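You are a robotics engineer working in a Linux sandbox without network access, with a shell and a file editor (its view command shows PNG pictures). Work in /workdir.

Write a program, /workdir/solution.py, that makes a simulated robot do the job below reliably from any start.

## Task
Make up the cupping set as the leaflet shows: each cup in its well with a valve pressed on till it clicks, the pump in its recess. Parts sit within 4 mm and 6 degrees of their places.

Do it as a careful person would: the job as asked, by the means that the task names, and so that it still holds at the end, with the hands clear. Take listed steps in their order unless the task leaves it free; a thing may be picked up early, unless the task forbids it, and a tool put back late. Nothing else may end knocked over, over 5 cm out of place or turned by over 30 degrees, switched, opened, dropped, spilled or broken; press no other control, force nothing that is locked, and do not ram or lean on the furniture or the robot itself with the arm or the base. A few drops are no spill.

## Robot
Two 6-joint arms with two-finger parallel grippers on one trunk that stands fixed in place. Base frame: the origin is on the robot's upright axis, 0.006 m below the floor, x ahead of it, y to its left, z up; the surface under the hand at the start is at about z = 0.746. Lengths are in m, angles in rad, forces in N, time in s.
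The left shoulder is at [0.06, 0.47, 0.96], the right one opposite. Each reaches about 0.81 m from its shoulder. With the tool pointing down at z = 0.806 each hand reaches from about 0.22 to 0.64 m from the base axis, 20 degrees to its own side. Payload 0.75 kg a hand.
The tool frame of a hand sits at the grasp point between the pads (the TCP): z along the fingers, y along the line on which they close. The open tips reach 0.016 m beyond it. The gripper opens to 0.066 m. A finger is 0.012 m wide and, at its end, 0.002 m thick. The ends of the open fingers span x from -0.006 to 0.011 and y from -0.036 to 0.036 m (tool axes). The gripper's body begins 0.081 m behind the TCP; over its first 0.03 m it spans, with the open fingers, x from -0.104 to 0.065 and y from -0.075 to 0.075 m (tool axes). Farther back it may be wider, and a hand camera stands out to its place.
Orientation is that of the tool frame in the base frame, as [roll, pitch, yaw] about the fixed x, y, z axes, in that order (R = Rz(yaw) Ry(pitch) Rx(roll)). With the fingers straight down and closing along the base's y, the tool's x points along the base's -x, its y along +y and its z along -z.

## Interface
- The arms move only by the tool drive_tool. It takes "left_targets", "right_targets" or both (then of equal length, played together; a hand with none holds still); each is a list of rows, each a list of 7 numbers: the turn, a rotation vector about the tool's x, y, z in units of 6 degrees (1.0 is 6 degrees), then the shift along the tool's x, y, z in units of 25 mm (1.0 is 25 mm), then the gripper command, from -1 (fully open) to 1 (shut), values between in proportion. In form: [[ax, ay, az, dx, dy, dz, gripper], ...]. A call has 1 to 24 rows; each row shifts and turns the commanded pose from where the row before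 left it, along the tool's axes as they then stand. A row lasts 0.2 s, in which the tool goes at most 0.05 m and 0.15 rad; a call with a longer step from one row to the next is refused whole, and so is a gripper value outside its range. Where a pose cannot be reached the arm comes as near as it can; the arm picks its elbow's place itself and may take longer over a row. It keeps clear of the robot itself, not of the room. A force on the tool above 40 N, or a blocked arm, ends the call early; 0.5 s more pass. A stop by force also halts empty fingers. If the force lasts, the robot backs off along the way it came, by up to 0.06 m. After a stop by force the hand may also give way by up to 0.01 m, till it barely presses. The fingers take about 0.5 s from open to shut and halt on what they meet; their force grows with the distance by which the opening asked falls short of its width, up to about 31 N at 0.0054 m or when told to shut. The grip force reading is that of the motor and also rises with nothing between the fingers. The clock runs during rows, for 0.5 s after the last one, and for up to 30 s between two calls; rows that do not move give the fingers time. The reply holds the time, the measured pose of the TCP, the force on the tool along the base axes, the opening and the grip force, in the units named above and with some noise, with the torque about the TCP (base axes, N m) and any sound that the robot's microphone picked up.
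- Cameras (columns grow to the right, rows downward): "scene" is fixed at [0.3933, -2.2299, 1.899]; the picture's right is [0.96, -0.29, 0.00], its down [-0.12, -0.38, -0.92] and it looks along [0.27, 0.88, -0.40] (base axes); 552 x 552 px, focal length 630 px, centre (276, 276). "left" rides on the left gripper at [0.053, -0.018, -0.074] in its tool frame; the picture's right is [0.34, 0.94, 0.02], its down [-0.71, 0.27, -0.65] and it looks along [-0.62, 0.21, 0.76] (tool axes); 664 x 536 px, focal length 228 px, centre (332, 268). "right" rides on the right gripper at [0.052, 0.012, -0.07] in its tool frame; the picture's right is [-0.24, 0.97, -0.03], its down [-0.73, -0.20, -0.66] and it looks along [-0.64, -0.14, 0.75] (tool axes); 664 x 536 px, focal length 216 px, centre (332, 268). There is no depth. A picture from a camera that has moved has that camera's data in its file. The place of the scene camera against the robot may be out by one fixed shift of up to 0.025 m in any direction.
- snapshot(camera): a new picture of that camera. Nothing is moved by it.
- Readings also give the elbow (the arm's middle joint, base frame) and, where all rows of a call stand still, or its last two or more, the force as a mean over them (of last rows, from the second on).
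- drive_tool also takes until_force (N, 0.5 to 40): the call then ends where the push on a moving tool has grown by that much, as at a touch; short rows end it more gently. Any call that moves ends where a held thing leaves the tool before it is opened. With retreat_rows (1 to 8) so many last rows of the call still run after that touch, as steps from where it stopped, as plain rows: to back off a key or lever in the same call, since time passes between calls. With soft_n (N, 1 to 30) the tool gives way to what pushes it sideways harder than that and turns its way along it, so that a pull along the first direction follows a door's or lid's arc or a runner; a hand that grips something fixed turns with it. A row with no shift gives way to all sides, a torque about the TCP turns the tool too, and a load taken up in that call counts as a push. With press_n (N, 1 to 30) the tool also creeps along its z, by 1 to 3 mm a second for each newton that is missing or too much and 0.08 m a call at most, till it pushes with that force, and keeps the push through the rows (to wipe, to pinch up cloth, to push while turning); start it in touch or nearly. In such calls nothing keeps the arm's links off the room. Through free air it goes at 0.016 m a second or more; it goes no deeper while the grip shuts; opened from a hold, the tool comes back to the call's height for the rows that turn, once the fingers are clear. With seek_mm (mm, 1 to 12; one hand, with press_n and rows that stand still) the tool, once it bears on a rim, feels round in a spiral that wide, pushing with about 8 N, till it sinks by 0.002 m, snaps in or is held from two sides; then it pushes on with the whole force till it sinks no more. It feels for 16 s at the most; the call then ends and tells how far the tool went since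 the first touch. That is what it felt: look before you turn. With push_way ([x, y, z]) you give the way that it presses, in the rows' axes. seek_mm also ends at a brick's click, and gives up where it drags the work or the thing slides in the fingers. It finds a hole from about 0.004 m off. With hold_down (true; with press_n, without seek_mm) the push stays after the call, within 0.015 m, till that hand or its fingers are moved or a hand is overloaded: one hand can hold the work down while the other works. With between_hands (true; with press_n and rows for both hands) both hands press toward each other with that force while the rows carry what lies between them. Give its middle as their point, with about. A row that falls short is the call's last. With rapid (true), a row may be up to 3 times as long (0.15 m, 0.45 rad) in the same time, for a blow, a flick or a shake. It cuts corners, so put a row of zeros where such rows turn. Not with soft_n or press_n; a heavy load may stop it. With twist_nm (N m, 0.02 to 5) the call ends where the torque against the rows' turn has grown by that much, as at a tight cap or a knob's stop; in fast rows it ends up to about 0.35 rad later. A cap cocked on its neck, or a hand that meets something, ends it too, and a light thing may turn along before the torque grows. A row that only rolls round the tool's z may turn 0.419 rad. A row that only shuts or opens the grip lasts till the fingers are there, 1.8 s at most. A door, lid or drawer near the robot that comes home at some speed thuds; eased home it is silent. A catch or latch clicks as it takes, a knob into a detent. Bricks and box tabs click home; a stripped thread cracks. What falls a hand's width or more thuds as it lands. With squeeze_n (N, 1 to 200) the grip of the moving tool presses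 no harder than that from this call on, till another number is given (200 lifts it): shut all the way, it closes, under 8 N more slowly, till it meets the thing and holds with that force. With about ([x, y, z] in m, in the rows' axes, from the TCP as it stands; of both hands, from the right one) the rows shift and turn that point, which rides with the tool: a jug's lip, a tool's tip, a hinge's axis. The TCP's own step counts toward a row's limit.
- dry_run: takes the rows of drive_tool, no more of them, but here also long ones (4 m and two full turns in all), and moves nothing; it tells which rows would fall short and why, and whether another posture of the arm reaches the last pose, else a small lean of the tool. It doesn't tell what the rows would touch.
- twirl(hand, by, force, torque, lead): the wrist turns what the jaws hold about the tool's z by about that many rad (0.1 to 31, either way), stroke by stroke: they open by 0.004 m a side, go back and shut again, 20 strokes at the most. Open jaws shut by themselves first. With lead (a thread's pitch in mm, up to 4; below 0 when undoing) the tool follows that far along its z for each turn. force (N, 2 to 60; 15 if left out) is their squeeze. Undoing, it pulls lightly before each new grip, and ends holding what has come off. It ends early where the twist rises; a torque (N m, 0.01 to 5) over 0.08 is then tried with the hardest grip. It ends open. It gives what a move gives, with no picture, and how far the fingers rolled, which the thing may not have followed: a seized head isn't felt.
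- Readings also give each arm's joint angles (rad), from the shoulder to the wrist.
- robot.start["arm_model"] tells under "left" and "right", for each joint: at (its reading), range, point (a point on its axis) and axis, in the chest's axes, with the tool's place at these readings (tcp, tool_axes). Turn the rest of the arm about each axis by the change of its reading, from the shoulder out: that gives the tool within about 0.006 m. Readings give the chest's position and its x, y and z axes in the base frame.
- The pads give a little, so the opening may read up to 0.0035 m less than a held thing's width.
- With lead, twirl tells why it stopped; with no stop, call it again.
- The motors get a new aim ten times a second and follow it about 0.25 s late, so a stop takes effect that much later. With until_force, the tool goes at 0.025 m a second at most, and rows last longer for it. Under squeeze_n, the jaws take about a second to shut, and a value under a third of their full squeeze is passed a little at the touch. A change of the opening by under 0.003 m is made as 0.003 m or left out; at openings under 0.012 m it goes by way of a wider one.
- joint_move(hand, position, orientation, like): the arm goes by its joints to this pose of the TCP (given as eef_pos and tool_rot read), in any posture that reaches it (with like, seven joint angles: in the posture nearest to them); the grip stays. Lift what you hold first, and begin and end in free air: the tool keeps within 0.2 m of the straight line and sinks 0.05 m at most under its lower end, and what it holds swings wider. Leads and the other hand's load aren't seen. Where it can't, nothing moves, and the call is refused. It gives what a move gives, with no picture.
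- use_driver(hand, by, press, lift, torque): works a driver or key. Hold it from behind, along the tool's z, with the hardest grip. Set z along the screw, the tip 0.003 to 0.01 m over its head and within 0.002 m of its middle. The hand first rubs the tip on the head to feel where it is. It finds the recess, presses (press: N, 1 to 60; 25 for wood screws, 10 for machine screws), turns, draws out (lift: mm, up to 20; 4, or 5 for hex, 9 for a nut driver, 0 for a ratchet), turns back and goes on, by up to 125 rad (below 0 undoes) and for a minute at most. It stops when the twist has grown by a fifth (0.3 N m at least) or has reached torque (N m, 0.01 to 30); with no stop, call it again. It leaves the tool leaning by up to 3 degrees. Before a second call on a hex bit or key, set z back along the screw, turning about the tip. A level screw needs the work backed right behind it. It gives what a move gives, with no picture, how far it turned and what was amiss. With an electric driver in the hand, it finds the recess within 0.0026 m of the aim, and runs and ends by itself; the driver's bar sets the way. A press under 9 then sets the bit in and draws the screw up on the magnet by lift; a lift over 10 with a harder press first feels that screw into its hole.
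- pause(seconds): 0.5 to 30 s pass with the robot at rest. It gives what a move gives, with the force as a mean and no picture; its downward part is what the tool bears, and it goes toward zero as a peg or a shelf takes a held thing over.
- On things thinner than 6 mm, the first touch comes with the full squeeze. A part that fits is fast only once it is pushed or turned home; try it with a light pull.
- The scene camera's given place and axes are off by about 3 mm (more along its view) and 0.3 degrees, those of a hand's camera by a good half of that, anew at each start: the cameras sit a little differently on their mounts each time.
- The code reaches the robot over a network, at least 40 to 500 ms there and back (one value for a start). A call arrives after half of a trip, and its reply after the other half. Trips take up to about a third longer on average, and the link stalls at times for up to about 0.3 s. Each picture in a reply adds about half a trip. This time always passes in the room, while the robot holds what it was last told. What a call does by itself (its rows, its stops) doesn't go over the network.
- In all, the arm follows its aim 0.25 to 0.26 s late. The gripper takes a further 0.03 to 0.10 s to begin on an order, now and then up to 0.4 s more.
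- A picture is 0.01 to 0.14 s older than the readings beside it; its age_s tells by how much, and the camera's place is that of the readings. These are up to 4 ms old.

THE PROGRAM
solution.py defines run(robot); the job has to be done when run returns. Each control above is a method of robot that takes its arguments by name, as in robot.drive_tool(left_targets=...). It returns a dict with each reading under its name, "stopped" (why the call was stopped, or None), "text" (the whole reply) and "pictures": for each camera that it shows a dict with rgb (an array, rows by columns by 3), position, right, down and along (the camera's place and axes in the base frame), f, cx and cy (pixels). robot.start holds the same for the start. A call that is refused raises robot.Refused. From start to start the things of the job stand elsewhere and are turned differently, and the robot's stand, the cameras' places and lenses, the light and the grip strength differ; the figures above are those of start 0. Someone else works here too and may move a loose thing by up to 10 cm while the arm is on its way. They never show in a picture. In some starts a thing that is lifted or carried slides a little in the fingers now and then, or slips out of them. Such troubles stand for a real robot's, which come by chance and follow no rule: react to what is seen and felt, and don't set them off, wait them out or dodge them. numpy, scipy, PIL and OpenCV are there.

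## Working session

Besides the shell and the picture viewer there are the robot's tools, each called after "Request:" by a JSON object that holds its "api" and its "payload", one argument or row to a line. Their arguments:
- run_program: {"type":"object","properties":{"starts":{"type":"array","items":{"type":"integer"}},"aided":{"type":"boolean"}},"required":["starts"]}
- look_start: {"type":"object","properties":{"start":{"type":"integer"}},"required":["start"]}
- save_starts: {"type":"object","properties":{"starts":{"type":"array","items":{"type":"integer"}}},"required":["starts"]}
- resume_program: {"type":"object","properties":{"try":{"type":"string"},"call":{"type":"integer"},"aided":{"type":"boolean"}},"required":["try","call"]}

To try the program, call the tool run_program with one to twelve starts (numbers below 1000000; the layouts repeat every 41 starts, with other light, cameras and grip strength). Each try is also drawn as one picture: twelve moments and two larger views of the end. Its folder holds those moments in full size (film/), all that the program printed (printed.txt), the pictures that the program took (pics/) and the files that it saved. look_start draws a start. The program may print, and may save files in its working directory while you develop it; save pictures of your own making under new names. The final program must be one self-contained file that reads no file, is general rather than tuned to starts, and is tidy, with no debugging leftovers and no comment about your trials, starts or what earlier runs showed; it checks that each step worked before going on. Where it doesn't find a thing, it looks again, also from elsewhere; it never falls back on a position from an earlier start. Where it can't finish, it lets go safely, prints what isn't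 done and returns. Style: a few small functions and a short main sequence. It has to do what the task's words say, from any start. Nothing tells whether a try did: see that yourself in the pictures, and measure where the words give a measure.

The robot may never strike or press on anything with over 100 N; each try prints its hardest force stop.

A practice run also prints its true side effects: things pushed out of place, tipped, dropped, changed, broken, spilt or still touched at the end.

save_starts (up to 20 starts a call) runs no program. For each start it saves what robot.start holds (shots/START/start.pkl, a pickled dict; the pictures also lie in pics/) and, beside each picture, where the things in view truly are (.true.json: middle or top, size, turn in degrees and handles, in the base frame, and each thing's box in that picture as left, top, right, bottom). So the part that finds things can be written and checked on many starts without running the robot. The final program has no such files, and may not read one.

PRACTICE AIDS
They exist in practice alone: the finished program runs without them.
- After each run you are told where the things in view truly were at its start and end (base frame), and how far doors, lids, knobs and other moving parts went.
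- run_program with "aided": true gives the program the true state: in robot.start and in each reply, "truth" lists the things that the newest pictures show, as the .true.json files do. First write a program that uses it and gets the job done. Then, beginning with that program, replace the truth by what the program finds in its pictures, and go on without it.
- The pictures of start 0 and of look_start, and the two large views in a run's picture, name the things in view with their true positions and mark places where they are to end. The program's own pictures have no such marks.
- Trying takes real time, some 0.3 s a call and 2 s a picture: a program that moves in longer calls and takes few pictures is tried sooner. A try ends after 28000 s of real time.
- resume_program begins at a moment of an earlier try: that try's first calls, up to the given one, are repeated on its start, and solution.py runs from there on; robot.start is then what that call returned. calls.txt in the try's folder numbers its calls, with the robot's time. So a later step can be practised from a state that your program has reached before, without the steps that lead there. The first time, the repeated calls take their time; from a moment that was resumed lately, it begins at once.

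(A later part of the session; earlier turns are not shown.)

```bash
cd /workdir; cat > solution.py <<'E'
import numpy as np, pickle, time
from scipy.spatial.transform import Rotation as Ro
def pose(r,h): return np.array(r[h+'_eef_pos']),Ro.from_euler('xyz',r[h+'_tool_rot']).as_matrix()
def rows(p0,R0,p1,R1,g):
    w=Ro.from_matrix(R0.T@R1).as_rotvec()
    n=int(max(1,np.ceil(np.linalg.norm(p1-p0)/.04),np.ceil(np.linalg.norm(w)/.13)))
    out=[];R=R0
    for i in range(n):
        out.append([*(w/n/np.radians(6)),*(R.T@(p1-p0)/n/.025),g]); R=R@Ro.from_rotvec(w/n).as_matrix()
    return [[float(x) for x in r] for r in out]
def ori(az,tilt,roll=0):
    return (Ro.from_euler('z',az,degrees=True)*Ro.from_euler('y',180-tilt,degrees=True)*Ro.from_euler('z',roll,degrees=True)).as_matrix()
def run(robot):
    log=[robot.start]; r=robot.start
    print(r.keys()); print(r['truth'][:2])
    def rec(x,tag):
        print('---',tag,list(x.keys()) if len(log)<4 else '',list(x['pictures'].keys())); print(x['text']); log.append(x); return x
    z=[[0,0,0,0,0,0,-1]]
    r=rec(robot.drive_tool(left_targets=z),'zero')
    r=rec(robot.drive_tool(left_targets=z),'zero')
    r=rec(robot.snapshot(camera='left'),'snap')
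    r=rec(robot.pause(seconds=.5),'pause')
    p,R=pose(r,'left')
    x=robot.dry_run(left_targets=rows(p,R,np.array([.7,0,.9]),ori(0,0),-1)); print(x)
    for h,P,O in [('left',[.5,.15,.95],ori(-30,-20)),('left',[.42,.42,.90],ori(0,-10)),('left',[.30,.45,.83],ori(0,0)),('left',[.33,.43,.84],ori(0,30)),
        ('right',[.47,-.25,.9],ori(20,-20)),('right',[.44,-.26,.8],ori(20,0)),('right',[.46,-.12,.81],ori(40,20)),('right',[.55,-.21,.86],ori(0,0)),('right',[.45,.02,.88],ori(50,45,170))]:
        p,R=pose(r,h)
        try:
            if O[2,0]>0: r=rec(robot.joint_move(hand=h,position=P,orientation=list(Ro.from_matrix(O).as_euler('xyz'))),f'jm {P} {Ro.from_matrix(O).as_euler("xyz")}')
            else: r=rec(robot.drive_tool(**{h+'_targets':rows(p,R,np.array(P),O,-1)}),f'{h} {P} {Ro.from_matrix(O).as_euler("xyz")}')
        except robot.Refused as e: print('refused',e)
    r=rec(robot.joint_move(hand='left',position=[.3,.25,.93],orientation=list(Ro.from_matrix(ori(-70,50)).as_euler('xyz'))),'jm')
    for c in ('left','right','scene'): rec(robot.snapshot(camera=c),c)
    pickle.dump(log,open('log.pkl','wb'))
E
```

```text
(no output)
```

Request:
{"api": "run_program", "payload": {
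  "starts": [0],
  "aided": true
}}

```text
start 0: the program ran to its end; ended at 26 s after 18 calls; force stops 0; side effects: none; picture: runs/004_start0/film.png
truly, at the start (base frame, m): cupping holder middle [0.522, 0.124, 0.757], turned -81.0 degrees; broad vacuum cup middle [0.513, 0.43, 0.787], turned -23.0 degrees; large vacuum cup middle [0.41, 0.428, 0.787], turned -81.0 degrees; medium vacuum cup middle [0.458, 0.524, 0.787], turned 158.0 degrees; small vacuum cup middle [0.487, 0.337, 0.787], turned -116.0 degrees; slim vacuum cup middle [0.323, 0.453, 0.761], turned -100.0 degrees; hand pump middle [0.596, -0.209, 0.77], turned -74.0 degrees; red valve middle [0.487, -0.103, 0.766], turned 99.0 degrees; red valve middle [0.493, -0.33, 0.754], turned -179.0 degrees; red valve middle [0.46, -0.246, 0.754], turned 152.0 degrees; red valve middle [0.535, -0.276, 0.763], turned 171.0 degrees; red valve middle [0.554, -0.362, 0.754], turned 134.0 degrees; vacuum cup board middle [0.455, 0.433, 0.75], turned -81.0 degrees; valve board middle [0.549, -0.19, 0.75], turned -81.0 degrees
truly, at the end (base frame, m): cupping holder middle [0.522, 0.124, 0.757], turned -81.0 degrees; broad vacuum cup middle [0.513, 0.43, 0.787], turned -23.0 degrees; large vacuum cup middle [0.41, 0.428, 0.787], turned -81.0 degrees; medium vacuum cup middle [0.458, 0.524, 0.787], turned 158.0 degrees; small vacuum cup middle [0.487, 0.337, 0.787], turned -116.0 degrees; hand pump middle [0.596, -0.209, 0.77], turned -74.0 degrees; red valve middle [0.487, -0.103, 0.766], turned 99.0 degrees; red valve middle [0.493, -0.33, 0.754], turned -179.0 degrees; red valve middle [0.46, -0.246, 0.754], turned 152.0 degrees; red valve middle [0.554, -0.362, 0.754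], turned 134.0 degrees; valve board middle [0.549, -0.19, 0.75], turned -81.0 degrees; vacuum cup board middle [0.455, 0.433, 0.75], turned -81.0 degrees
 of: [2.967, -3.142]
chest position: [-0.0, 0.0, 0.96]
chest axes: [[1.0, 0.0, 0.0], [0.0, 1.0, 0.0], [0.0, 0.0, 1.0]]
--- right [0.55, -0.21, 0.86] [3.14159265e+00 2.22044605e-16 3.14159265e+00]  []
time_s: 18.5
left_eef_pos: [0.3306, 0.4335, 0.8399]
left_tool_rot: [3.14, 0.532, -3.135]
left_force: [2.6, -0.2, -0.8]
left_moment: [0.07, 0.01, 0.0]
left_opening: 0.0661
left_grasp_force: 0.0
left_joint angles: [0.218, -0.152, 0.0, 2.731, -1.223, 0.122, 1.415]
left_elbow: [0.0731, 0.4672, 1.266]
right_eef_pos: [0.5503, -0.2062, 0.8615]
right_tool_rot: [3.131, 0.014, -3.124]
right_force: [-4.7, -2.9, -0.2]
right_moment: [0.04, -0.08, 0.02]
right_opening: 0.0661
right_grasp_force: 0.2
right_joint angles: [0.492, 0.819, 0.0, 0.953, 0.003, 1.353, 0.473]
right_elbow: [0.2892, -0.347, 1.1212]
right joints allow a turn about the tool's z of: [2.443, -3.491]
chest position: [-0.0, 0.0, 0.96]
chest axes: [[1.0, 0.0, 0.0], [0.0, 1.0, 0.0], [0.0, 0.0, 1.0]]
--- jm [0.45, 0.02, 0.88] [ 2.96965894 -0.77031903  1.11704462]  []
time_s: 21.5
left_eef_pos: [0.3306, 0.4335, 0.8399]
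left_tool_rot: [3.14, 0.532, -3.135]
left_force: [3.2, -0.6, -1.0]
left_moment: [0.06, 0.03, 0.03]
left_opening: 0.0661
left_grasp_force: 0.1
left_joint angles: [0.218, -0.152, 0.0, 2.731, -1.223, 0.122, 1.415]
left_elbow: [0.0731, 0.4672, 1.266]
right_eef_pos: [0.4481, 0.0143, 0.8486]
right_tool_rot: [2.941, -0.71, 1.173]
right_force: [3.6, 3.7, -1.7]
right_moment: [-0.12, -0.02, 0.06]
right_opening: 0.0661
right_grasp_force: 0.0
right_joint angles: [0.902, 0.672, 0.0, 1.463, -0.073, 0.274, 3.005]
right_elbow: [0.205, -0.2871, 1.158]
chest position: [-0.0, 0.0, 0.96]
chest axes: [[1.0, 0.0, 0.0], [0.0, 1.0, 0.0], [0.0, 0.0, 1.0]]
--- jm  []
time_s: 23.5
left_eef_pos: [0.2974, 0.2537, 0.9187]
left_tool_rot: [-3.11, 0.843, 1.955]
left_force: [-0.2, -0.2, -3.4]
left_moment: [0.05, -0.01, 0.13]
left_opening: 0.0661
left_grasp_force: 0.1
left_joint angles: [0.384, -0.222, 0.0, 2.588, -1.768, -0.604, 1.194]
left_elbow: [0.053, 0.473, 1.2659]
right_eef_pos: [0.4477, 0.0144, 0.8489]
right_tool_rot: [2.937, -0.709, 1.18]
right_force: [3.8, 3.7, -1.1]
right_moment: [-0.11, -0.01, 0.11]
right_opening: 0.0661
right_grasp_force: 0.0
right_joint angles: [0.902, 0.672, 0.0, 1.464, -0.077, 0.272, 3.005]
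right_elbow: [0.205, -0.2871, 1.158]
chest position: [-0.0, 0.0, 0.96]
chest axes: [[1.0, 0.0, 0.0], [0.0, 1.0, 0.0], [0.0, 0.0, 1.0]]
--- left  ['left']
taken
--- right  ['right']
taken
--- scene  ['scene']
taken
```

```bash
cd /workdir; ls -R runs/004_start0; cat runs/004_start0/calls.txt; grep -v -e chest -e elbow -e moment -e grasp_force -e opening runs/004_start0/printed.txt | cut -c1-900 | head -120
```

```text
runs/004_start0:
calls.txt
film
film.png
log.pkl
pics
printed.txt
solution.py

runs/004_start0/film:
00_0s.png
01_5s.png
02_5s.png
03_11s.png
04_11s.png
05_16s.png
06_16s.png
07_22s.png
08_22s.png
09_25s.png
10_25s.png
11_26s.png

runs/004_start0/pics:
000_left.json
000_left.png
000_right.json
000_right.png
000_scene.json
000_scene.png
003_left.json
003_left.png
020_left.json
020_left.png
021_right.json
021_right.png
022_scene.json
022_scene.png
1 1.0 s drive_tool
2 2.2 s drive_tool
3 2.6 s snapshot
4 4.4 s pause
5 4.8 s dry_run
6 7.0 s joint_move
7 8.8 s drive_tool
8 11.0 s drive_tool
9 12.8 s joint_move
10 14.4 s drive_tool
11 16.2 s drive_tool
12 18.5 s drive_tool
13 21.5 s joint_move
14 23.5 s joint_move
15 23.9 s snapshot
16 24.5 s snapshot
17 25.2 s snapshot
[{'name': 'cupping holder', 'centre': [0.522, 0.124, 0.757], 'size': [0.316, 0.17, 0.022], 'yaw': -81.0, 'tilt': 0, 'foot_top_z': [0.746, 0.768]}, {'name': 'broad vacuum cup', 'centre': [0.513, 0.43, 0.787], 'size': [0.056, 0.056, 0.064], 'yaw': -23.0, 'tilt': 0, 'foot_top_z': [0.755, 0.819]}]
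time_s: 1.0
left_eef_pos: [0.3499, 0.2285, 1.0253]
left_tool_rot: [3.135, -0.01, 3.142]
left_force: [0.1, 1.0, -0.8]
left_mean force: [-0.57, 0.27, -0.16]
left_joint angles: [0.693, 0.073, 0.0, 1.595, 0.002, 1.485, 0.691]
right_eef_pos: [0.2741, -0.0963, 1.0789]
right_tool_rot: [-3.127, -0.003, 3.141]
right_force: [-0.7, -1.9, -0.9]
right_mean force: [-0.61, -1.5, -1.68]
right_joint angles: [1.052, 0.267, 0.0, 1.154, -0.003, 1.735, 1.051]
left joints allow a turn about the tool's z of: [3.665, -2.269]
time_s: 2.2
left_eef_pos: [0.3499, 0.2285, 1.0253]
left_tool_rot: [3.135, -0.01, 3.142]
left_force: [-0.2, 0.2, -0.8]
left_mean force: [-0.33, 0.32, -0.51]
left_joint angles: [0.693, 0.073, 0.0, 1.595, 0.002, 1.485, 0.691]
right_eef_pos: [0.2741, -0.0963, 1.0789]
right_tool_rot: [-3.127, -0.003, 3.141]
right_force: [-1.1, -1.5, -1.7]
right_mean force: [-0.93, -1.47, -1.27]
right_joint angles: [1.052, 0.267, 0.0, 1.154, -0.003, 1.735, 1.051]
left joints allow a turn about the tool's z of: [3.665, -2.269]
--- snap ['stopped', 'text', 'taken', 'truth', 'pictures'] ['left']
taken
--- pause  []
time_s: 4.4
left_eef_pos: [0.3499, 0.2285, 1.0253]
left_tool_rot: [3.135, -0.01, 3.142]
left_force: [-0.5, -0.3, -0.4]
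left_mean force: [-0.76, 0.04, -0.66]
left_joint angles: [0.693, 0.073, 0.0, 1.595, 0.002, 1.485, 0.691]
right_eef_pos: [0.2741, -0.0963, 1.0789]
right_tool_rot: [-3.127, -0.003, 3.141]
right_force: [-1.1, -1.4, -0.7]
right_mean force: [-0.41, -1.8, -1.36]
right_joint angles: [1.052, 0.267, 0.0, 1.154, -0.003, 1.735, 1.051]
{'stopped': None, 'text': 'left hand would fall short: row 6, 7, 8, 9, 10, 11 (row 6: the arm is stretched; short by 0.041 m and 0.0 rad; no clear posture reaches the last pose from here)', 'left hand would fall short': 'row 6, 7, 8, 9, 10, 11 (row 6: the arm is stretched; short by 0.041 m and 0.0 rad; no clear posture reaches the last pose from here)', 'truth': [{'name': 'cupping holder', 'centre': [0.522, 0.124, 0.757], 'size': [0.316, 0.17, 0.022], 'yaw': -81.0, 'tilt': 0, 'foot_top_z': [0.746, 0.768]}, {'name': 'broad vacuum cup', 'centre': [0.513, 0.43, 0.787], 'size': [0.056, 0.056, 0.064], 'yaw': -23.0, 'tilt': 0, 'foot_top_z': [0.755, 0.819]}, {'name': 'large vacuum cup', 'centre': [0.41, 0.428, 0.787], 'size': [0.05, 0.05, 0.064], 'yaw': -81.0, 'tilt': 0, 'foot_top_z': [0.755, 0.819]}, {'name': 'medium vacuum cup', 'centre': [0.458, 0.524, 0.787], 'size': [0.044, 0.044, 0.064], 
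refused it found no way there; nothing moved
--- jm [0.42, 0.42, 0.9] [ 3.14159265 -0.17453293  3.14159265]  []
time_s: 7.0
left_eef_pos: [0.4199, 0.419, 0.9001]
left_tool_rot: [3.138, -0.176, -3.141]
left_force: [-0.1, -0.2, 1.6]
left_joint angles: [0.131, 0.251, 0.0, 1.801, 0.021, 1.264, 0.122]
right_eef_pos: [0.2741, -0.0963, 1.0789]
right_tool_rot: [-3.127, -0.003, 3.141]
right_force: [-0.7, -2.5, -1.7]
right_joint angles: [1.052, 0.267, 0.0, 1.154, -0.003, 1.735, 1.051]
--- left [0.3, 0.45, 0.83] [3.14159265e+00 2.22044605e-16 3.14159265e+00]  []
time_s: 8.8
left_eef_pos: [0.2983, 0.449, 0.8267]
left_tool_rot: [-3.14, -0.028, 3.14]
left_force: [3.0, 0.9, -1.2]
left_joint angles: [0.086, -0.009, 0.0, 2.475, 0.007, 0.703, 0.077]
right_eef_pos: [0.274, -0.0963, 1.0789]
right_tool_rot: [-3.127, -0.003, 3.141]
right_force: [-1.5, -1.2, -0.8]
right_joint angles: [1.052, 0.267, 0.0, 1.154, -0.003, 1.735, 1.051]
left joints allow a turn about the tool's z of: [3.142, -2.967]
--- left [0.33, 0.43, 0.84] [3.14159265 0.52359878 3.14159265]  []
time_s: 11.0
left_eef_pos: [0.3309, 0.4344, 0.8397]
left_tool_rot: [-3.135, 0.531, -3.113]
left_force: [3.3, -0.5, -1.0]
left_joint angles: [0.215, -0.152, 0.0, 2.73, -1.206, 0.124, 1.412]
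right_eef_pos: [0.274, -0.0965, 1.0789]
right_tool_rot: [-3.127, -0.003, 3.141]
right_force: [-0.7, -0.8, -1.5]
right_joint angles: [1.052, 0.267, 0.0, 1.154, -0.003, 1.735, 1.051]
left joints allow a turn about the tool's z of: [4.538, -1.571]
--- jm [0.47, -0.25, 0.9] [-3.14159265 -0.34906585 -2.7925268 ]  []
time_s: 12.8
left_eef_pos: [0.3307, 0.4335, 0.8399]
left_tool_rot: [3.14, 0.532, -3.135]
left_force: [3.3, -0.4, -0.4]
left_joint angles: [0.218, -0.152, 0.0, 2.731, -1.223, 0.122, 1.415]
right_eef_pos: [0.4674, -0.2509, 0.8951]
right_tool_rot: [-3.135, -0.366, -2.799]
right_force: [-5.0, -1.7, -0.6]
right_joint angles: [0.476, 0.712, 0.0, 1.084, 0.04, 1.71, 0.129]
--- right [0.44, -0.26, 0.8] [-3.14159265e+00  2.22044605e-16 -2.79252680e+00]  []
time_s: 14.4
left_eef_pos: [0.3306, 0.4335, 0.8399]
left_tool_rot: [3.14, 0.532, -3.135]
left_force: [3.0, -0.4, -0.9]
left_joint angles: [0.218, -0.152, 0.0, 2.731, -1.223, 0.122, 1.415]
right_eef_pos: [0.439, -0.2621, 0.786]
right_tool_rot: [-3.14, -0.033, -2.789]
right_force: [3.3, 1.5, -1.7]
right_joint angles: [0.499, 0.567, 0.0, 1.714, 0.005, 0.894, 0.145]
right joints allow a turn about the tool's z of: [2.793, -3.142]
--- right [0.46, -0.12, 0.81] [-3.14159265  0.34906585 -2.44346095]  []
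time_s: 16.2
left_eef_pos: [0.3306, 0.4335, 0.8399]
left_tool_rot: [3.14, 0.532, -3.135]
left_force: [3.3, -0.8, -1.0]
left_joint angles: [0.218, -0.152, 0.0, 2.731, -1.223, 0.122, 1.415]
right_eef_pos: [0.4594, -0.1219, 0.8256]
right_tool_rot: [-3.136, 0.37, -2.449]
right_force: [-2.0, -2.0, 1.1]
right_joint angles: [0.723, 0.562, 0.0, 1.611, -0.028, 0.599, 0.051]
right joints allow a turn about the tool's z of: [2.967, -3.142]
--- right [0.55, -0.21, 0.86] [3.14159265e+00 2.22044605e-16 3.14159265e+00]  []
time_s: 18.5
left_eef_pos: [0.3306, 0.4335, 0.8399]
left_tool_rot: [3.14, 0.532, -3.135]
left_force: [2.6, -0.2, -0.8]
left_joint angles: [0.218, -0.152, 0.0, 2.731, -1.223, 0.122, 1.415]
right_eef_pos: [0.5503, -0.2062, 0.8615]
right_tool_rot: [3.131, 0.014, -3.124]
right_force: [-4.7, -2.9, -0.2]
right_joint angles: [0.492, 0.819, 0.0, 0.953, 0.003, 1.353, 0.473]
right joints allow a turn about the tool's z of: [2.443, -3.491]
--- jm [0.45, 0.02, 0.88] [ 2.96965894 -0.77031903  1.11704462]  []
time_s: 21.5
left_eef_pos: [0.3306, 0.4335, 0.8399]
left_tool_rot: [3.14, 0.532, -3.135]
```

View /workdir/runs/004_start0/film.png

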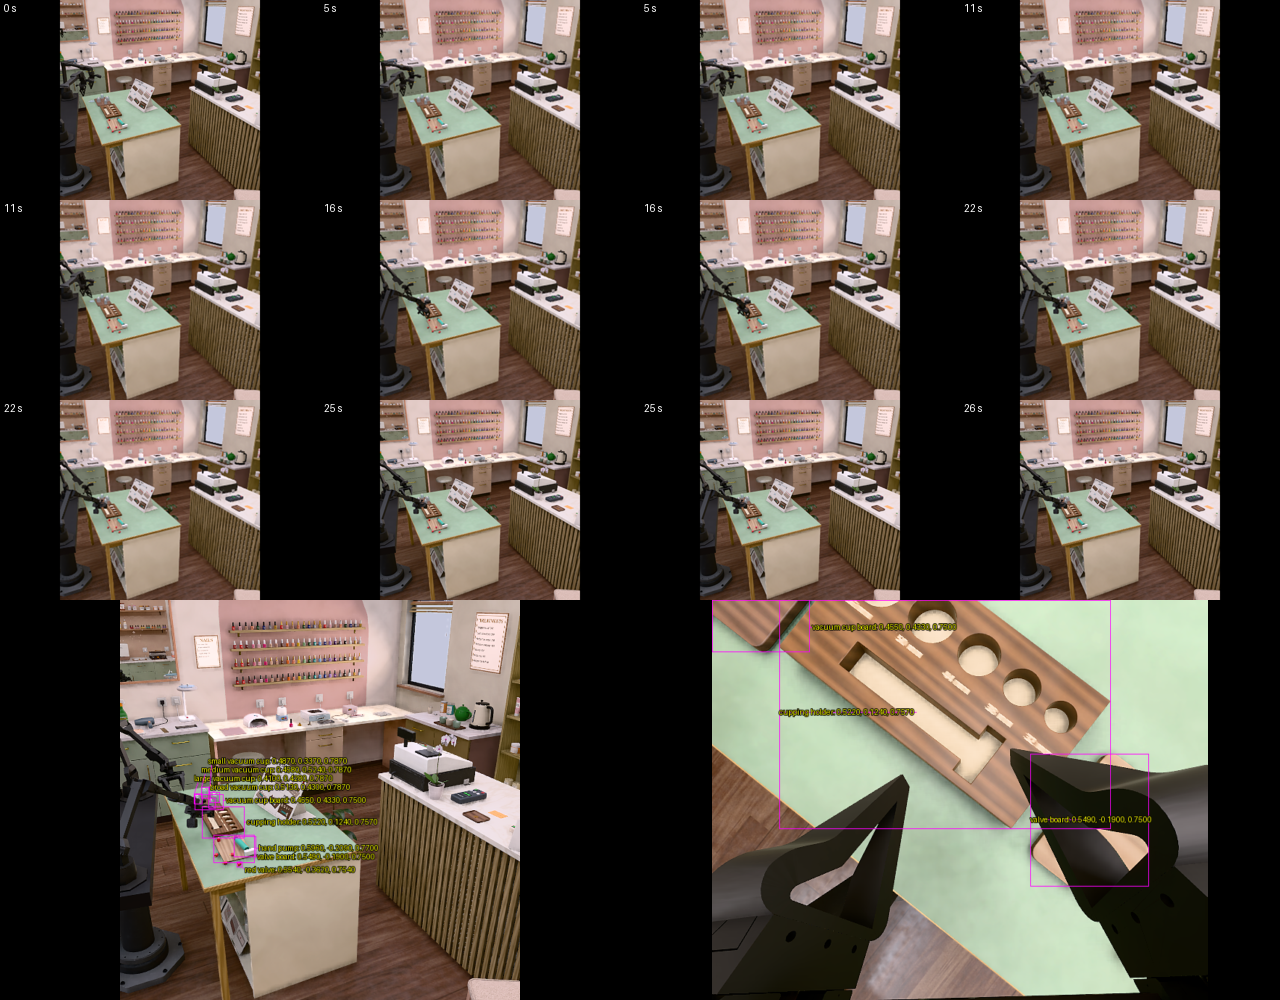

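```bash
cd /workdir; cat > mont.py <<'E'
import sys
from PIL import Image, ImageDraw
def mont(files,out='/tmp/m.png',cols=2,scale=1.0,rot=True):
    ims=[]
    for f in files:
        m=Image.open(f).convert('RGB') if isinstance(f,str) else Image.fromarray(f)
        if rot and isinstance(f,str) and 'scene' not in f and 'film' not in f: m=m.rotate(180)
        m=m.resize((int(m.width*scale),int(m.height*scale)),Image.LANCZOS)
        if isinstance(f,str): ImageDraw.Draw(m).text((3,3),'/'.join(f.split('/')[-3:]),fill=(255,0,255))
        ims.append(m)
    w=max(m.width for m in ims);h=max(m.height for m in ims)
    W=Image.new('RGB',(w*min(cols,len(ims)),h*((len(ims)+cols-1)//cols)))
    for i,m in enumerate(ims): W.paste(m,((i%cols)*w,(i//cols)*h))
    W.save(out)
if __name__=='__main__':
    mont(sys.argv[3:],cols=int(sys.argv[1]),scale=float(sys.argv[2]))
E
python3 mont.py 2 1 runs/004_start0/pics/02*.png
```

```text
(no output)
```

View /tmp/m.png

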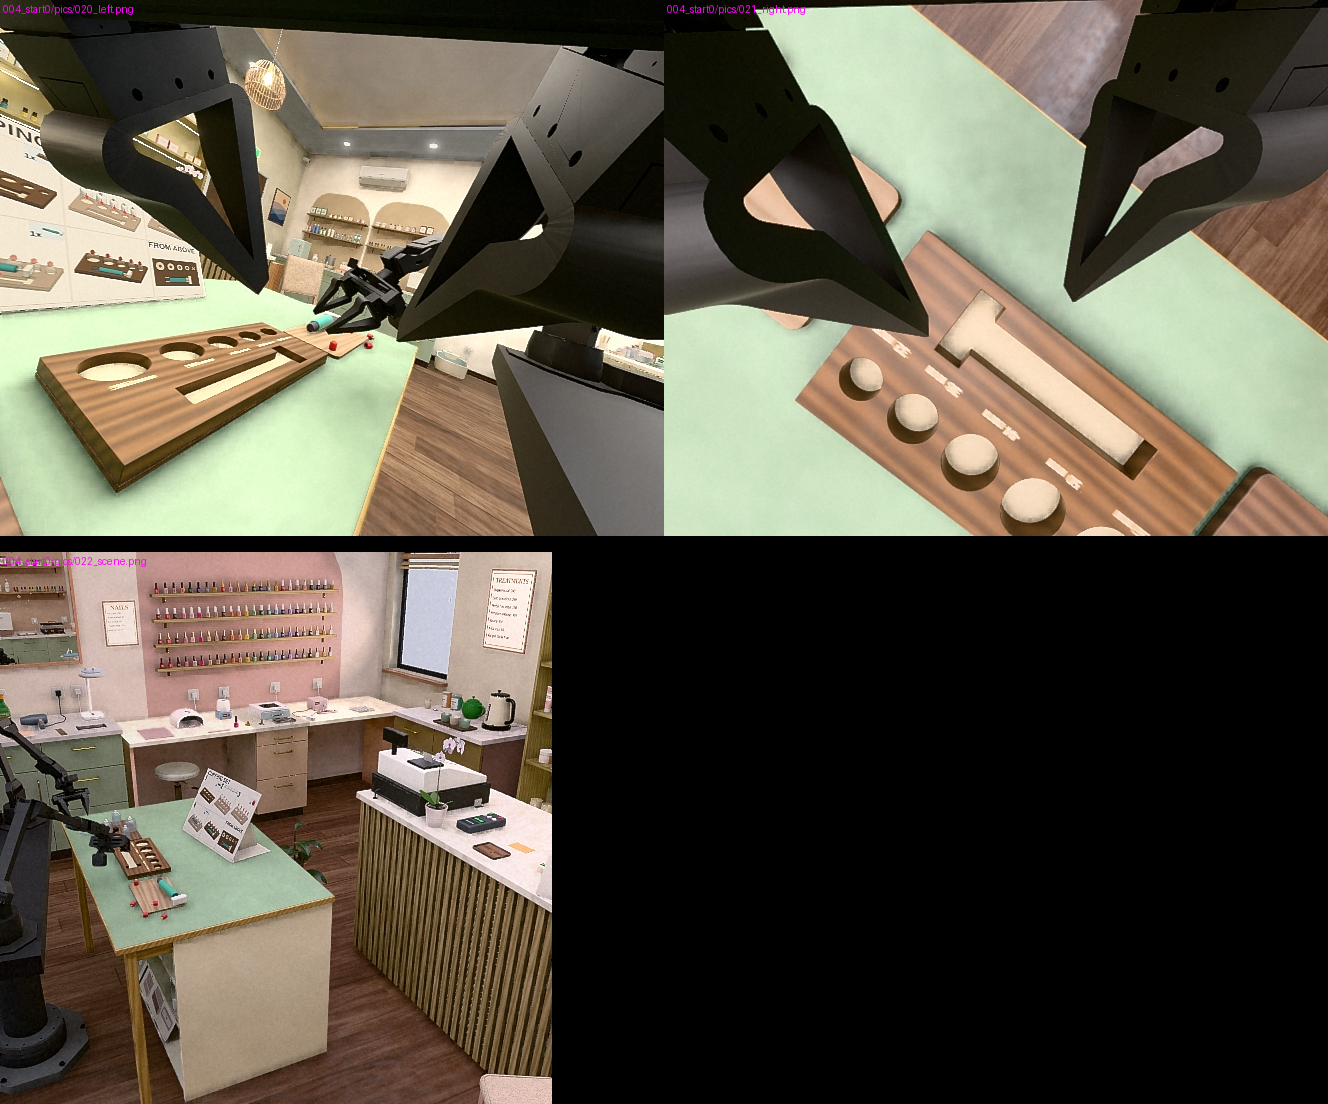

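```bash
cd /workdir; cat > xlib.py <<'E'
import numpy as np, pickle, time
from scipy.spatial.transform import Rotation as Ro
np.set_printoptions(precision=4,suppress=True,linewidth=200)
def pose(r,h): return np.array(r[h+'_eef_pos']),Ro.from_euler('xyz',r[h+'_tool_rot']).as_matrix()
def rows(p0,R0,p1,R1,g,step=.04,n=None):
    w=Ro.from_matrix(R0.T@R1).as_rotvec()
    n=n or int(max(1,np.ceil(np.linalg.norm(p1-p0)/step),np.ceil(np.linalg.norm(w)/.13)))
    out=[];R=R0
    for i in range(n):
        out.append([*(w/n/np.radians(6)),*(R.T@(p1-p0)/n/.025),g]); R=R@Ro.from_rotvec(w/n).as_matrix()
    return [[float(x) for x in r] for r in out]
def ori(az,tilt,roll=0):
    return (Ro.from_euler('z',az,degrees=True)*Ro.from_euler('y',180-tilt,degrees=True)*Ro.from_euler('z',roll,degrees=True)).as_matrix()
IDX=[0,1,3,4,5,6]
def fk(m,q):
    R=np.eye(3);t=np.zeros(3);ax=[];pt=[]
    for k,i in enumerate(IDX):
        a=np.array(m['axis'][i]);a/=np.linalg.norm(a);p=np.array(m['point'][i])+[0,0,.96]
        ax.append(R@a);pt.append(R@p+t)
        Q=Ro.from_rotvec(a*(q[k]-m['at'][i])).as_matrix()
        t=t+R@(p-Q@p);R=R@Q
    P=R@(np.array(m['tcp'])+[0,0,.96])+t
    J=np.array([np.r_[np.cross(a,P-p),a] for a,p in zip(ax,pt)]).T
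    return P,R@Ro.from_matrix(np.array(m['tool_axes']).T).as_matrix(),J
def ik(m,p,R,q):
    q=np.array(q,float)
    for i in range(30):
        P,Q,J=fk(m,q); e=np.r_[p-P,Ro.from_matrix(R@Q.T).as_rotvec()]
        q+=np.linalg.solve(J.T@J+1e-6*np.eye(6),J.T@e)
    return q
def jq(r,h): return np.array(r[h+'_joint angles'])[IDX]
E
cat > a2.py <<'E'
from xlib import *
L=pickle.load(open('runs/004_start0/log.pkl','rb'))
for r in L:
  if 'left_eef_pos' in r:
    o=[]
    for h in('left','right'):
        P,Q,J=fk(L[0]['arm_model'][h],jq(r,h));p,R=pose(r,h); o+=[(p-P)*1000,Ro.from_matrix(R@Q.T).as_rotvec()*1000]
    print(*[x.round(1) for x in o])
E
python3 a2.py
cat xlib.py > solution.py; cat >> solution.py <<'E'
def run(robot):
    log=[robot.start]; S={'r':robot.start}; M=robot.start['arm_model']
    C={h:pose(robot.start,h) for h in('left','right')}
    def rep(h,tag):
        r=S['r'];log.append(r);p,R=pose(r,h);q=jq(r,h)
        print(tag,r['time_s'],'p',p,'err mm',((p-C[h][0])*1000).round(1),'dq mrad',((q-ik(M[h],*C[h],q))*1000).round(0),'F',r[h+'_force'],r['stopped'])
    def jm(h,P,O):
        try:
            S['r']=robot.joint_move(hand=h,position=list(P),orientation=list(Ro.from_matrix(O).as_euler('xyz')));C[h]=(np.array(P,float),O);rep(h,'jm')
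        except robot.Refused as e: print('refused',e)
    def mv(h,d,O=None,n=None,wait=0,**k):
        p,R=C[h];O=R if O is None else O
        S['r']=robot.drive_tool(**{h+'_targets':rows(p,R,p+d,O,-1,n=n)+[[0,0,0,0,0,0,-1]]*wait},**k);C[h]=(p+d,O);rep(h,f'mv {np.array(d)*1000}')
    def snap(h):
        x=robot.snapshot(camera=h);x['read']=S['r'];log.append(x)
    h='right'
    jm(h,[.45,0,.92],ori(50,40))
    mv(h,[0,0,0]);mv(h,[0,0,0],wait=8)
    for i in range(8): mv(h,[0,0,.004])
    for i in range(12): mv(h,[0,0,-.004])
    for i in range(5): mv(h,[.002,-.002,0])
    for i in range(5): mv(h,[-.002,.002,0])
    for i in range(5): mv(h,[.002,.002,0])
    for i in range(5): mv(h,[-.002,-.002,0])
    mv(h,[0,0,.05]);mv(h,[0,0,-.05]);mv(h,[0,0,.05],n=15);mv(h,[0,0,-.05],n=15);mv(h,[0,0,.05],wait=10);mv(h,[0,0,-.05],wait=10)
    mv(h,[0,0,.05],until_force=10);mv(h,[0,0,-.05],until_force=10)
    for h,P,O in [('right',[.47,-.25,.9],ori(20,-20)),('right',[.44,-.26,.8],ori(20,0)),('right',[.44,-.14,.81],ori(40,20)),('right',[.59,-.21,.86],ori(0,0)),('right',[.5,-.33,.8],ori(70,0)),('right',[.35,-.35,1.0],ori(0,0)),
       ('left',[.42,.42,.90],ori(0,-10)),('left',[.30,.45,.81],ori(0,0)),('left',[.31,.46,.81],ori(80,0)),('left',[.31,.46,.9],ori(0,0)),('left',[.41,.43,.86],ori(0,0)),('left',[.42,.33,.86],ori(-10,20)),('left',[.43,.34,.80],ori(-10,20)),('left',[.43,.34,.95],ori(-10,0)),('left',[.47,.15,.92],ori(0,0))]:
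        jm(h,P,O);snap(h)
    pickle.dump(log,open('log.pkl','wb'))
E
```

```text
[-0.4  0.1 -0.7] [0.9 0.7 1.4] [0.1 0.2 0.2] [ 0.3 -0.3 -0.9]
[-0.4  0.1 -0.7] [0.9 0.7 1.4] [0.2 0.3 0.1] [-0.5 -0.7 -0.4]
[-0.4  0.1 -0.7] [0.9 0.7 1.4] [0.2 0.3 0.1] [-0.5 -0.7 -0.4]
[-0.4  0.1 -0.7] [0.9 0.7 1.4] [0.2 0.3 0.1] [-0.5 -0.7 -0.4]
[-0.   0.5 -0.2] [0.8 1.3 0.4] [0.2 0.3 0.1] [-0.5 -0.7 -0.4]
[ 0.2  0.5 -0.1] [0.7 1.1 1.2] [0.1 0.3 0.1] [-0.5 -0.7 -0.4]
[ 0.  -0.1 -0.1] [-0.7  0.5  1.5] [0.1 0.1 0.1] [-0.5 -0.7 -0.4]
[-0.1  0.   0.1] [ 0.6  1.  -0.6] [0.  0.2 0.3] [ 1.2  0.7 -1. ]
[-0.2  0.   0.1] [ 0.6  1.  -0.6] [-0.1  0.4  0.1] [-0.4  0.   2.5]
[-0.2  0.   0.1] [ 0.6  1.  -0.6] [ 0.1  0.  -0.4] [-1.1  0.2 -0.1]
[-0.2  0.   0.1] [ 0.6  1.  -0.6] [-0.4  0.2 -0.3] [0.5 0.2 0. ]
[-0.2  0.   0.1] [ 0.6  1.  -0.6] [ 0.3 -0.1 -0.3] [ 0.6  0.1 -2. ]
[-0.3 -0.3 -0. ] [-0.4  0.8 -1.7] [-0.3  0.2  0.1] [-0.3  0.9  0.2]
```

Request:
{"api": "run_program", "payload": {
  "starts": [0],
  "aided": true
}}

```text
start 0: the program ran to its end; ended at 116 s after 81 calls; force stops 0; side effects: none; picture: runs/005_start0/film.png
truly, at the start (base frame, m): cupping holder middle [0.522, 0.124, 0.757], turned -81.0 degrees; broad vacuum cup middle [0.513, 0.43, 0.787], turned -23.0 degrees; large vacuum cup middle [0.41, 0.428, 0.787], turned -81.0 degrees; medium vacuum cup middle [0.458, 0.524, 0.787], turned 158.0 degrees; small vacuum cup middle [0.487, 0.337, 0.787], turned -116.0 degrees; slim vacuum cup middle [0.323, 0.453, 0.761], turned -100.0 degrees; hand pump middle [0.596, -0.209, 0.77], turned -74.0 degrees; red valve middle [0.487, -0.103, 0.766], turned 99.0 degrees; red valve middle [0.493, -0.33, 0.754], turned -179.0 degrees; red valve middle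 [0.46, -0.246, 0.754], turned 152.0 degrees; red valve middle [0.535, -0.276, 0.763], turned 171.0 degrees; red valve middle [0.554, -0.362, 0.754], turned 134.0 degrees; vacuum cup board middle [0.455, 0.433, 0.75], turned -81.0 degrees; valve board middle [0.549, -0.19, 0.75], turned -81.0 degrees
truly, at the end (base frame, m): cupping holder middle [0.522, 0.124, 0.757], turned -81.0 degrees; broad vacuum cup middle [0.513, 0.43, 0.787], turned -23.0 degrees; large vacuum cup middle [0.41, 0.428, 0.787], turned -81.0 degrees; medium vacuum cup middle [0.458, 0.524, 0.787], turned 158.0 degrees; small vacuum cup middle [0.487, 0.337, 0.787], turned -116.0 degrees; hand pump middle [0.596, -0.209, 0.77], turned -74.0 degrees; red valve middle [0.487, -0.103, 0.766], turned 99.0 degrees; red valve middle [0.493, -0.33, 0.754], turned -179.0 degrees; red valve middle [0.46, -0.246, 0.754], turned 152.0 degrees; red valve middle [0.535, -0.276, 0.763], turned 171.0 degrees; red valve middle [0.554, -0.362, 0.754], turned 134.0 degrees; vacuum cup board middle [0.455, 0.433, 0.75], turned -81.0 degrees; valve board middle [0.549, -0.19, 0.75], turned -81.0 degrees; cupping set leaflet middle [0.896, 0.213, 0.878], turned -71.0 degrees
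[ -2.  43.  26.   1. -11.   3.] F [-0.5, 0.9, -1.9] None
mv [  0.   0. -50.] 63.2 p [ 0.449  -0.0009  0.8991] err mm [-1.  -0.9 -4.9] dq mrad [ 0.  5.  4.  3.  1. -4.] F [0.3, 0.6, 1.0] None
mv [ 0.  0. 50.] 66.6 p [ 0.4475 -0.0036  0.92  ] err mm [ -2.5  -3.6 -34. ] dq mrad [ 0. 47. 16.  1. -4.  3.] F [0.1, 0.2, -1.5] None
mv [  0.   0. -50.] 70.0 p [ 0.4487 -0.001   0.8999] err mm [-1.3 -1.  -4.1] dq mrad [ 0.  4.  4.  3.  3. -2.] F [0.3, 0.3, 0.2] None
mv [ 0.  0. 50.] 73.0 p [ 0.4474 -0.0038  0.9181] err mm [ -2.6  -3.8 -35.9] dq mrad [ 0. 48. 19. -1. -9.  5.] F [-0.4, 0.0, -3.0] None
mv [  0.   0. -50.] 75.9 p [ 0.4487 -0.001   0.9001] err mm [-1.3 -1.  -3.9] dq mrad [ 0.  4.  4.  3.  3. -2.] F [0.4, 0.8, 1.1] None
jm 78.5 p [ 0.4672 -0.2504  0.8937] err mm [-2.8 -0.4 -6.3] dq mrad [ 2.  7. 11. -1. -5. -8.] F [-4.6, -2.5, -0.7] None
jm 81.2 p [ 0.4342 -0.2643  0.7822] err mm [ -5.8  -4.3 -17.8] dq mrad [-4. 45. -8.  7. 13. -5.] F [3.2, 1.2, -1.4] None
jm 83.5 p [ 0.4356 -0.1465  0.7912] err mm [ -4.4  -6.5 -18.8] dq mrad [-6. 35.  0.  8.  9. -6.] F [2.5, 1.7, -0.3] None
jm 86.6 p [ 0.587  -0.2103  0.8521] err mm [-3.  -0.3 -7.9] dq mrad [ 1.  9.  9. -0.  0. -3.] F [-6.3, -3.6, 0.1] None
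jm 89.7 p [ 0.4925 -0.3308  0.7802] err mm [ -7.5  -0.8 -19.8] dq mrad [ 4. 47. -7. -1. 11. 10.] F [4.5, 1.4, -1.2] None
jm 92.4 p [ 0.3527 -0.3499  0.9905] err mm [ 2.7  0.1 -9.5] dq mrad [-5. 33. -2.  2. -5. -7.] F [2.9, 1.5, 1.1] None
jm 94.8 p [0.4198 0.4189 0.9004] err mm [-0.2 -1.1  0.4] dq mrad [ 5.  0. -3. -2.  3.  6.] F [0.1, 0.0, 2.4] None
jm 97.5 p [0.2975 0.4497 0.8048] err mm [-2.5 -0.3 -5.2] dq mrad [ 4. 28. -8. -2. 10.  4.] F [1.7, -0.3, -1.8] None
jm 100.3 p [0.304  0.4595 0.8069] err mm [-6.  -0.5 -3.1] dq mrad [ 4.  3. 14. -1. -1. -3.] F [-2.6, 0.2, -0.3] None
jm 103.2 p [0.3042 0.4599 0.8907] err mm [-5.8 -0.1 -9.3] dq mrad [ 0. 23. 15.  0. -8.  6.] F [0.1, 0.6, -2.8] None
jm 105.3 p [0.4032 0.4319 0.8571] err mm [-6.8  1.9 -2.9] dq mrad [-4. -3. 16. -0.  3.  0.] F [-3.6, 0.2, 0.7] None
jm 107.6 p [0.4171 0.3333 0.8477] err mm [ -2.9   3.3 -12.3] dq mrad [-6. 32. -2.  3.  7. -4.] F [3.5, -1.3, -1.2] None
jm 109.7 p [0.4291 0.3385 0.8006] err mm [-0.9 -1.5  0.6] dq mrad [ 5. -1. -2.  1.  7. -0.] F [1.4, -0.7, 2.3] None
jm 112.5 p [0.4261 0.3408 0.9316] err mm [ -3.9   0.8 -18.4] dq mrad [ 4. 36. 15. -5. -8.  7.] F [0.8, 0.3, -2.1] None
jm 115.0 p [0.4674 0.1541 0.913 ] err mm [-2.6  4.1 -7. ] dq mrad [-3.  2. 19. -2. -2. -8.] F [-3.9, 3.4, -1.3] None
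```

```bash
cd /workdir; head -52 runs/005_start0/printed.txt; ls runs/005_start0/pics/*.png; python3 mont.py 2 1 $(ls runs/005_start0/pics/*_right.png | tail -6)
```

```text
jm 2.4 p [ 0.4479 -0.      0.9157] err mm [-2.1 -0.  -4.3] dq mrad [ 1.  7. -3.  0. 12.  6.] F [0.1, 0.0, 1.8] None
mv [0 0 0] 3.5 p [ 0.448  -0.      0.9156] err mm [-2.  -0.  -4.4] dq mrad [ 1.  7. -3.  0. 12.  6.] F [-0.4, 0.3, 1.0] None
mv [0 0 0] 6.3 p [ 0.448  -0.      0.9156] err mm [-2.  -0.  -4.4] dq mrad [ 1.  7. -3.  0. 12.  6.] F [-0.4, 0.3, 2.0] None
mv [0. 0. 4.] 7.4 p [ 0.4479 -0.0004  0.9153] err mm [-2.1 -0.4 -8.7] dq mrad [ 1. 12.  2.  0.  3.  4.] F [-0.9, -1.8, 0.0] None
mv [0. 0. 4.] 8.6 p [ 0.447  -0.0018  0.9142] err mm [ -3.   -1.8 -13.8] dq mrad [ 1. 17.  8.  0.  5.  4.] F [-1.0, -2.5, -1.2] None
mv [0. 0. 4.] 9.7 p [ 0.4471 -0.0029  0.9144] err mm [ -2.9  -2.9 -17.6] dq mrad [ 0. 22. 10.  2.  2.  2.] F [-2.9, -1.6, -0.2] None
mv [0. 0. 4.] 10.8 p [ 0.4474 -0.0024  0.9165] err mm [ -2.6  -2.4 -19.5] dq mrad [ 0. 27.  8.  2.  3.  4.] F [-1.3, -2.7, -1.5] None
mv [0. 0. 4.] 12.0 p [ 0.4473 -0.0028  0.917 ] err mm [ -2.7  -2.8 -23. ] dq mrad [ 0. 31. 10.  4.  4.  2.] F [-0.7, -1.8, -0.3] None
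mv [0. 0. 4.] 13.2 p [ 0.4471 -0.0037  0.9173] err mm [ -2.9  -3.7 -26.7] dq mrad [-2. 36. 13.  3.  4.  0.] F [-0.7, -0.9, -1.9] None
mv [0. 0. 4.] 14.3 p [ 0.4467 -0.0042  0.9174] err mm [ -3.3  -4.2 -30.6] dq mrad [-2. 40. 15.  3.  1.  0.] F [-0.4, -0.7, -1.2] None
mv [0. 0. 4.] 15.5 p [ 0.4474 -0.0038  0.9199] err mm [ -2.6  -3.8 -32.1] dq mrad [-2. 45. 12.  3.  2.  1.] F [0.5, -0.1, -2.1] None
mv [ 0.  0. -4.] 16.6 p [ 0.4476 -0.0031  0.9203] err mm [ -2.4  -3.1 -27.7] dq mrad [-2. 40.  5.  3. 12.  0.] F [2.5, 1.9, -0.9] None
mv [ 0.  0. -4.] 17.8 p [ 0.4487 -0.0018  0.9217] err mm [ -1.3  -1.8 -22.3] dq mrad [-2. 36. -1.  3. 12.  0.] F [2.6, 2.8, 0.1] None
mv [ 0.  0. -4.] 19.0 p [ 0.4489 -0.0017  0.9203] err mm [ -1.1  -1.7 -19.7] dq mrad [ 0. 31. -0.  4. 11. -0.] F [3.1, 2.2, 0.1] None
mv [ 0.  0. -4.] 20.2 p [ 0.4484 -0.0019  0.919 ] err mm [ -1.6  -1.9 -17. ] dq mrad [ 0. 27. -2.  6. 12. -0.] F [2.5, 2.9, 0.8] None
mv [ 0.  0. -4.] 21.3 p [ 0.4487 -0.0017  0.9181] err mm [ -1.3  -1.7 -13.9] dq mrad [ 0. 22. -2.  4. 11. -0.] F [2.6, 1.5, 0.9] None
mv [ 0.  0. -4.] 22.4 p [ 0.4481 -0.0024  0.9152] err mm [ -1.9  -2.4 -12.8] dq mrad [ 0. 17.  4.  4.  8. -1.] F [1.4, 1.8, 0.6] None
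mv [ 0.  0. -4.] 23.6 p [ 0.4487 -0.0019  0.9156] err mm [-1.3 -1.9 -8.4] dq mrad [ 0. 12. -2.  4. 12. -1.] F [-0.4, -0.3, 1.3] None
mv [ 0.  0. -4.] 24.7 p [ 0.4493 -0.0013  0.9156] err mm [-0.7 -1.3 -4.4] dq mrad [ 0.  7. -1.  2. 12.  1.] F [0.2, 1.5, 1.2] None
mv [ 0.  0. -4.] 25.9 p [ 0.4489 -0.0013  0.9128] err mm [-1.1 -1.3 -3.2] dq mrad [ 0.  2.  1.  3. 12.  1.] F [0.7, 0.5, 1.7] None
mv [ 0.  0. -4.] 27.0 p [ 0.4495 -0.0009  0.9084] err mm [-0.5 -0.9 -3.6] dq mrad [ 0.  6. -3.  3. 12.  1.] F [0.2, 0.2, 0.8] None
mv [ 0.  0. -4.] 28.1 p [ 0.4489 -0.0013  0.9043] err mm [-1.1 -1.3 -3.7] dq mrad [ 0.  4. -1.  3. 10.  0.] F [0.1, 0.4, 1.2] None
mv [ 0.  0. -4.] 29.3 p [ 0.4494 -0.0006  0.8999] err mm [-0.6 -0.6 -4.1] dq mrad [ 0.  7. -5.  3. 14.  0.] F [0.3, 0.9, 1.7] None
mv [ 2. -2.  0.] 30.4 p [ 0.4505 -0.0021  0.8992] err mm [-1.5 -0.1 -4.8] dq mrad [ 0.  7. -5.  1. 12.  1.] F [-0.2, 1.2, 0.8] None
mv [ 2. -2.  0.] 31.5 p [ 0.4522 -0.0043  0.8982] err mm [-1.8 -0.3 -5.8] dq mrad [ 1.  8. -2. -0.  9.  4.] F [0.1, 0.7, 1.0] None
mv [ 2. -2.  0.] 32.6 p [ 0.4543 -0.0058  0.8977] err mm [-1.7  0.2 -6.3] dq mrad [ 2.  9. -0. -0.  4.  4.] F [1.0, 0.5, 0.3] None
mv [ 2. -2.  0.] 33.8 p [ 0.456  -0.0084  0.8968] err mm [-2.  -0.4 -7.2] dq mrad [ 3. 11.  0.  1.  5.  1.] F [0.4, 0.5, 0.0] None
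mv [ 2. -2.  0.] 35.0 p [ 0.4584 -0.01    0.897 ] err mm [-1.6  0.  -7. ] dq mrad [ 2. 12. -1.  1.  3.  3.] F [0.7, 1.4, 1.4] None
mv [-2.  2.  0.] 36.1 p [ 0.4585 -0.0101  0.897 ] err mm [ 0.5 -2.1 -7. ] dq mrad [-4. 11.  0.  6.  3. -9.] F [1.5, 0.7, 1.3] None
mv [-2.  2.  0.] 37.3 p [ 0.4564 -0.0086  0.8969] err mm [ 0.4 -2.6 -7.1] dq mrad [-3.  9.  4.  7.  2. -8.] F [0.6, 1.3, 2.0] None
mv [-2.  2.  0.] 38.4 p [ 0.454  -0.0063  0.8967] err mm [ 0.  -2.3 -7.3] dq mrad [-2.  8.  5.  5.  2. -5.] F [0.0, -0.6, 0.9] None
mv [-2.  2.  0.] 39.7 p [ 0.4516 -0.0044  0.8967] err mm [-0.4 -2.4 -7.3] dq mrad [-3.  7.  6.  4.  1. -7.] F [0.9, -0.2, 0.6] None
mv [-2.  2.  0.] 40.8 p [ 0.4497 -0.0027  0.8968] err mm [-0.3 -2.7 -7.2] dq mrad [-4.  7.  8.  7.  1. -7.] F [-0.4, -1.1, 1.2] None
mv [2. 2. 0.] 42.0 p [ 0.4502 -0.0024  0.8961] err mm [-1.8 -4.4 -7.9] dq mrad [-3.  3. 17.  6. -2. -6.] F [-2.3, -3.7, -0.3] None
mv [2. 2. 0.] 43.2 p [0.4529 0.0006 0.8955] err mm [-1.1 -3.4 -8.5] dq mrad [-3.  7. 12.  3. -2. -4.] F [-4.1, -3.0, 0.9] None
mv [2. 2. 0.] 44.4 p [0.4546 0.0031 0.8956] err mm [-1.4 -2.9 -8.4] dq mrad [-2.  8.  9.  2. -0. -3.] F [-2.9, -2.7, -0.9] None
mv [2. 2. 0.] 45.6 p [0.4562 0.0048 0.8956] err mm [-1.8 -3.2 -8.4] dq mrad [-1.  6. 13.  2. -2. -2.] F [-2.1, -3.1, 0.0] None
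mv [2. 2. 0.] 46.8 p [0.4579 0.0069 0.8956] err mm [-2.1 -3.1 -8.4] dq mrad [-1.  3. 14.  1. -3.  1.] F [-2.4, -4.2, 0.5] None
mv [-2. -2.  0.] 48.0 p [0.458  0.007  0.8956] err mm [ 0.  -1.  -8.4] dq mrad [-1. 15. -3.  2.  6. -2.] F [-0.2, 1.6, 0.5] None
mv [-2. -2.  0.] 49.1 p [0.4559 0.0043 0.8902] err mm [ -0.1  -1.7 -13.8] dq mrad [-2. 24. -3.  4.  5. -3.] F [1.7, 1.6, 1.0] None
mv [-2. -2.  0.] 50.3 p [0.4533 0.0019 0.8848] err mm [ -0.7  -2.1 -19.2] dq mrad [-3. 33. -3.  3.  5. -2.] F [2.2, 3.4, -0.4] None
mv [-2. -2.  0.] 51.4 p [ 0.4502 -0.001   0.8781] err mm [ -1.8  -3.  -25.9] dq mrad [-1. 42.  0.  4.  5. -4.] F [2.5, 3.4, 0.2] None
mv [-2. -2.  0.] 52.5 p [ 0.4479 -0.0039  0.8735] err mm [ -2.1  -3.9 -30.5] dq mrad [-2. 49.  2.  5.  5. -5.] F [3.2, 3.0, -0.9] None
mv [ 0.  0. 50.] 53.9 p [ 0.4485 -0.0027  0.9189] err mm [ -1.5  -2.7 -35.1] dq mrad [-2. 52. 12. -1. -5.  1.] F [0.6, 0.1, -2.0] None
mv [  0.   0. -50.] 55.2 p [ 0.449  -0.0007  0.9003] err mm [-1.  -0.7 -3.7] dq mrad [ 0.  5.  1.  5.  7. -4.] F [0.8, 1.1, 0.4] None
mv [ 0.  0. 50.] 59.2 p [ 0.4467 -0.005   0.9189] err mm [ -3.3  -5.  -35.1] dq mrad [ -2.  43.  26.   1. -11.   3.] F [-0.5, 0.9, -1.9] None
mv [  0.   0. -50.] 63.2 p [ 0.449  -0.0009  0.8991] err mm [-1.  -0.9 -4.9] dq mrad [ 0.  5.  4.  3.  1. -4.] F [0.3, 0.6, 1.0] None
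mv [ 0.  0. 50.] 66.6 p [ 0.4475 -0.0036  0.92  ] err mm [ -2.5  -3.6 -34. ] dq mrad [ 0. 47. 16.  1. -4.  3.] F [0.1, 0.2, -1.5] None
mv [  0.   0. -50.] 70.0 p [ 0.4487 -0.001   0.8999] err mm [-1.3 -1.  -4.1] dq mrad [ 0.  4.  4.  3.  3. -2.] F [0.3, 0.3, 0.2] None
mv [ 0.  0. 50.] 73.0 p [ 0.4474 -0.0038  0.9181] err mm [ -2.6  -3.8 -35.9] dq mrad [ 0. 48. 19. -1. -9.  5.] F [-0.4, 0.0, -3.0] None
mv [  0.   0. -50.] 75.9 p [ 0.4487 -0.001   0.9001] err mm [-1.3 -1.  -3.9] dq mrad [ 0.  4.  4.  3.  3. -2.] F [0.4, 0.8, 1.1] None
jm 78.5 p [ 0.4672 -0.2504  0.8937] err mm [-2.8 -0.4 -6.3] dq mrad [ 2.  7. 11. -1. -5. -8.] F [-4.6, -2.5, -0.7] None
runs/005_start0/pics/000_left.png
runs/005_start0/pics/000_right.png
runs/005_start0/pics/000_scene.png
runs/005_start0/pics/066_right.png
runs/005_start0/pics/068_right.png
runs/005_start0/pics/070_right.png
runs/005_start0/pics/073_right.png
runs/005_start0/pics/076_right.png
runs/005_start0/pics/078_right.png
runs/005_start0/pics/081_left.png
runs/005_start0/pics/083_left.png
runs/005_start0/pics/086_left.png
runs/005_start0/pics/088_left.png
runs/005_start0/pics/090_left.png
runs/005_start0/pics/093_left.png
runs/005_start0/pics/095_left.png
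runs/005_start0/pics/098_left.png
runs/005_start0/pics/100_left.png
```

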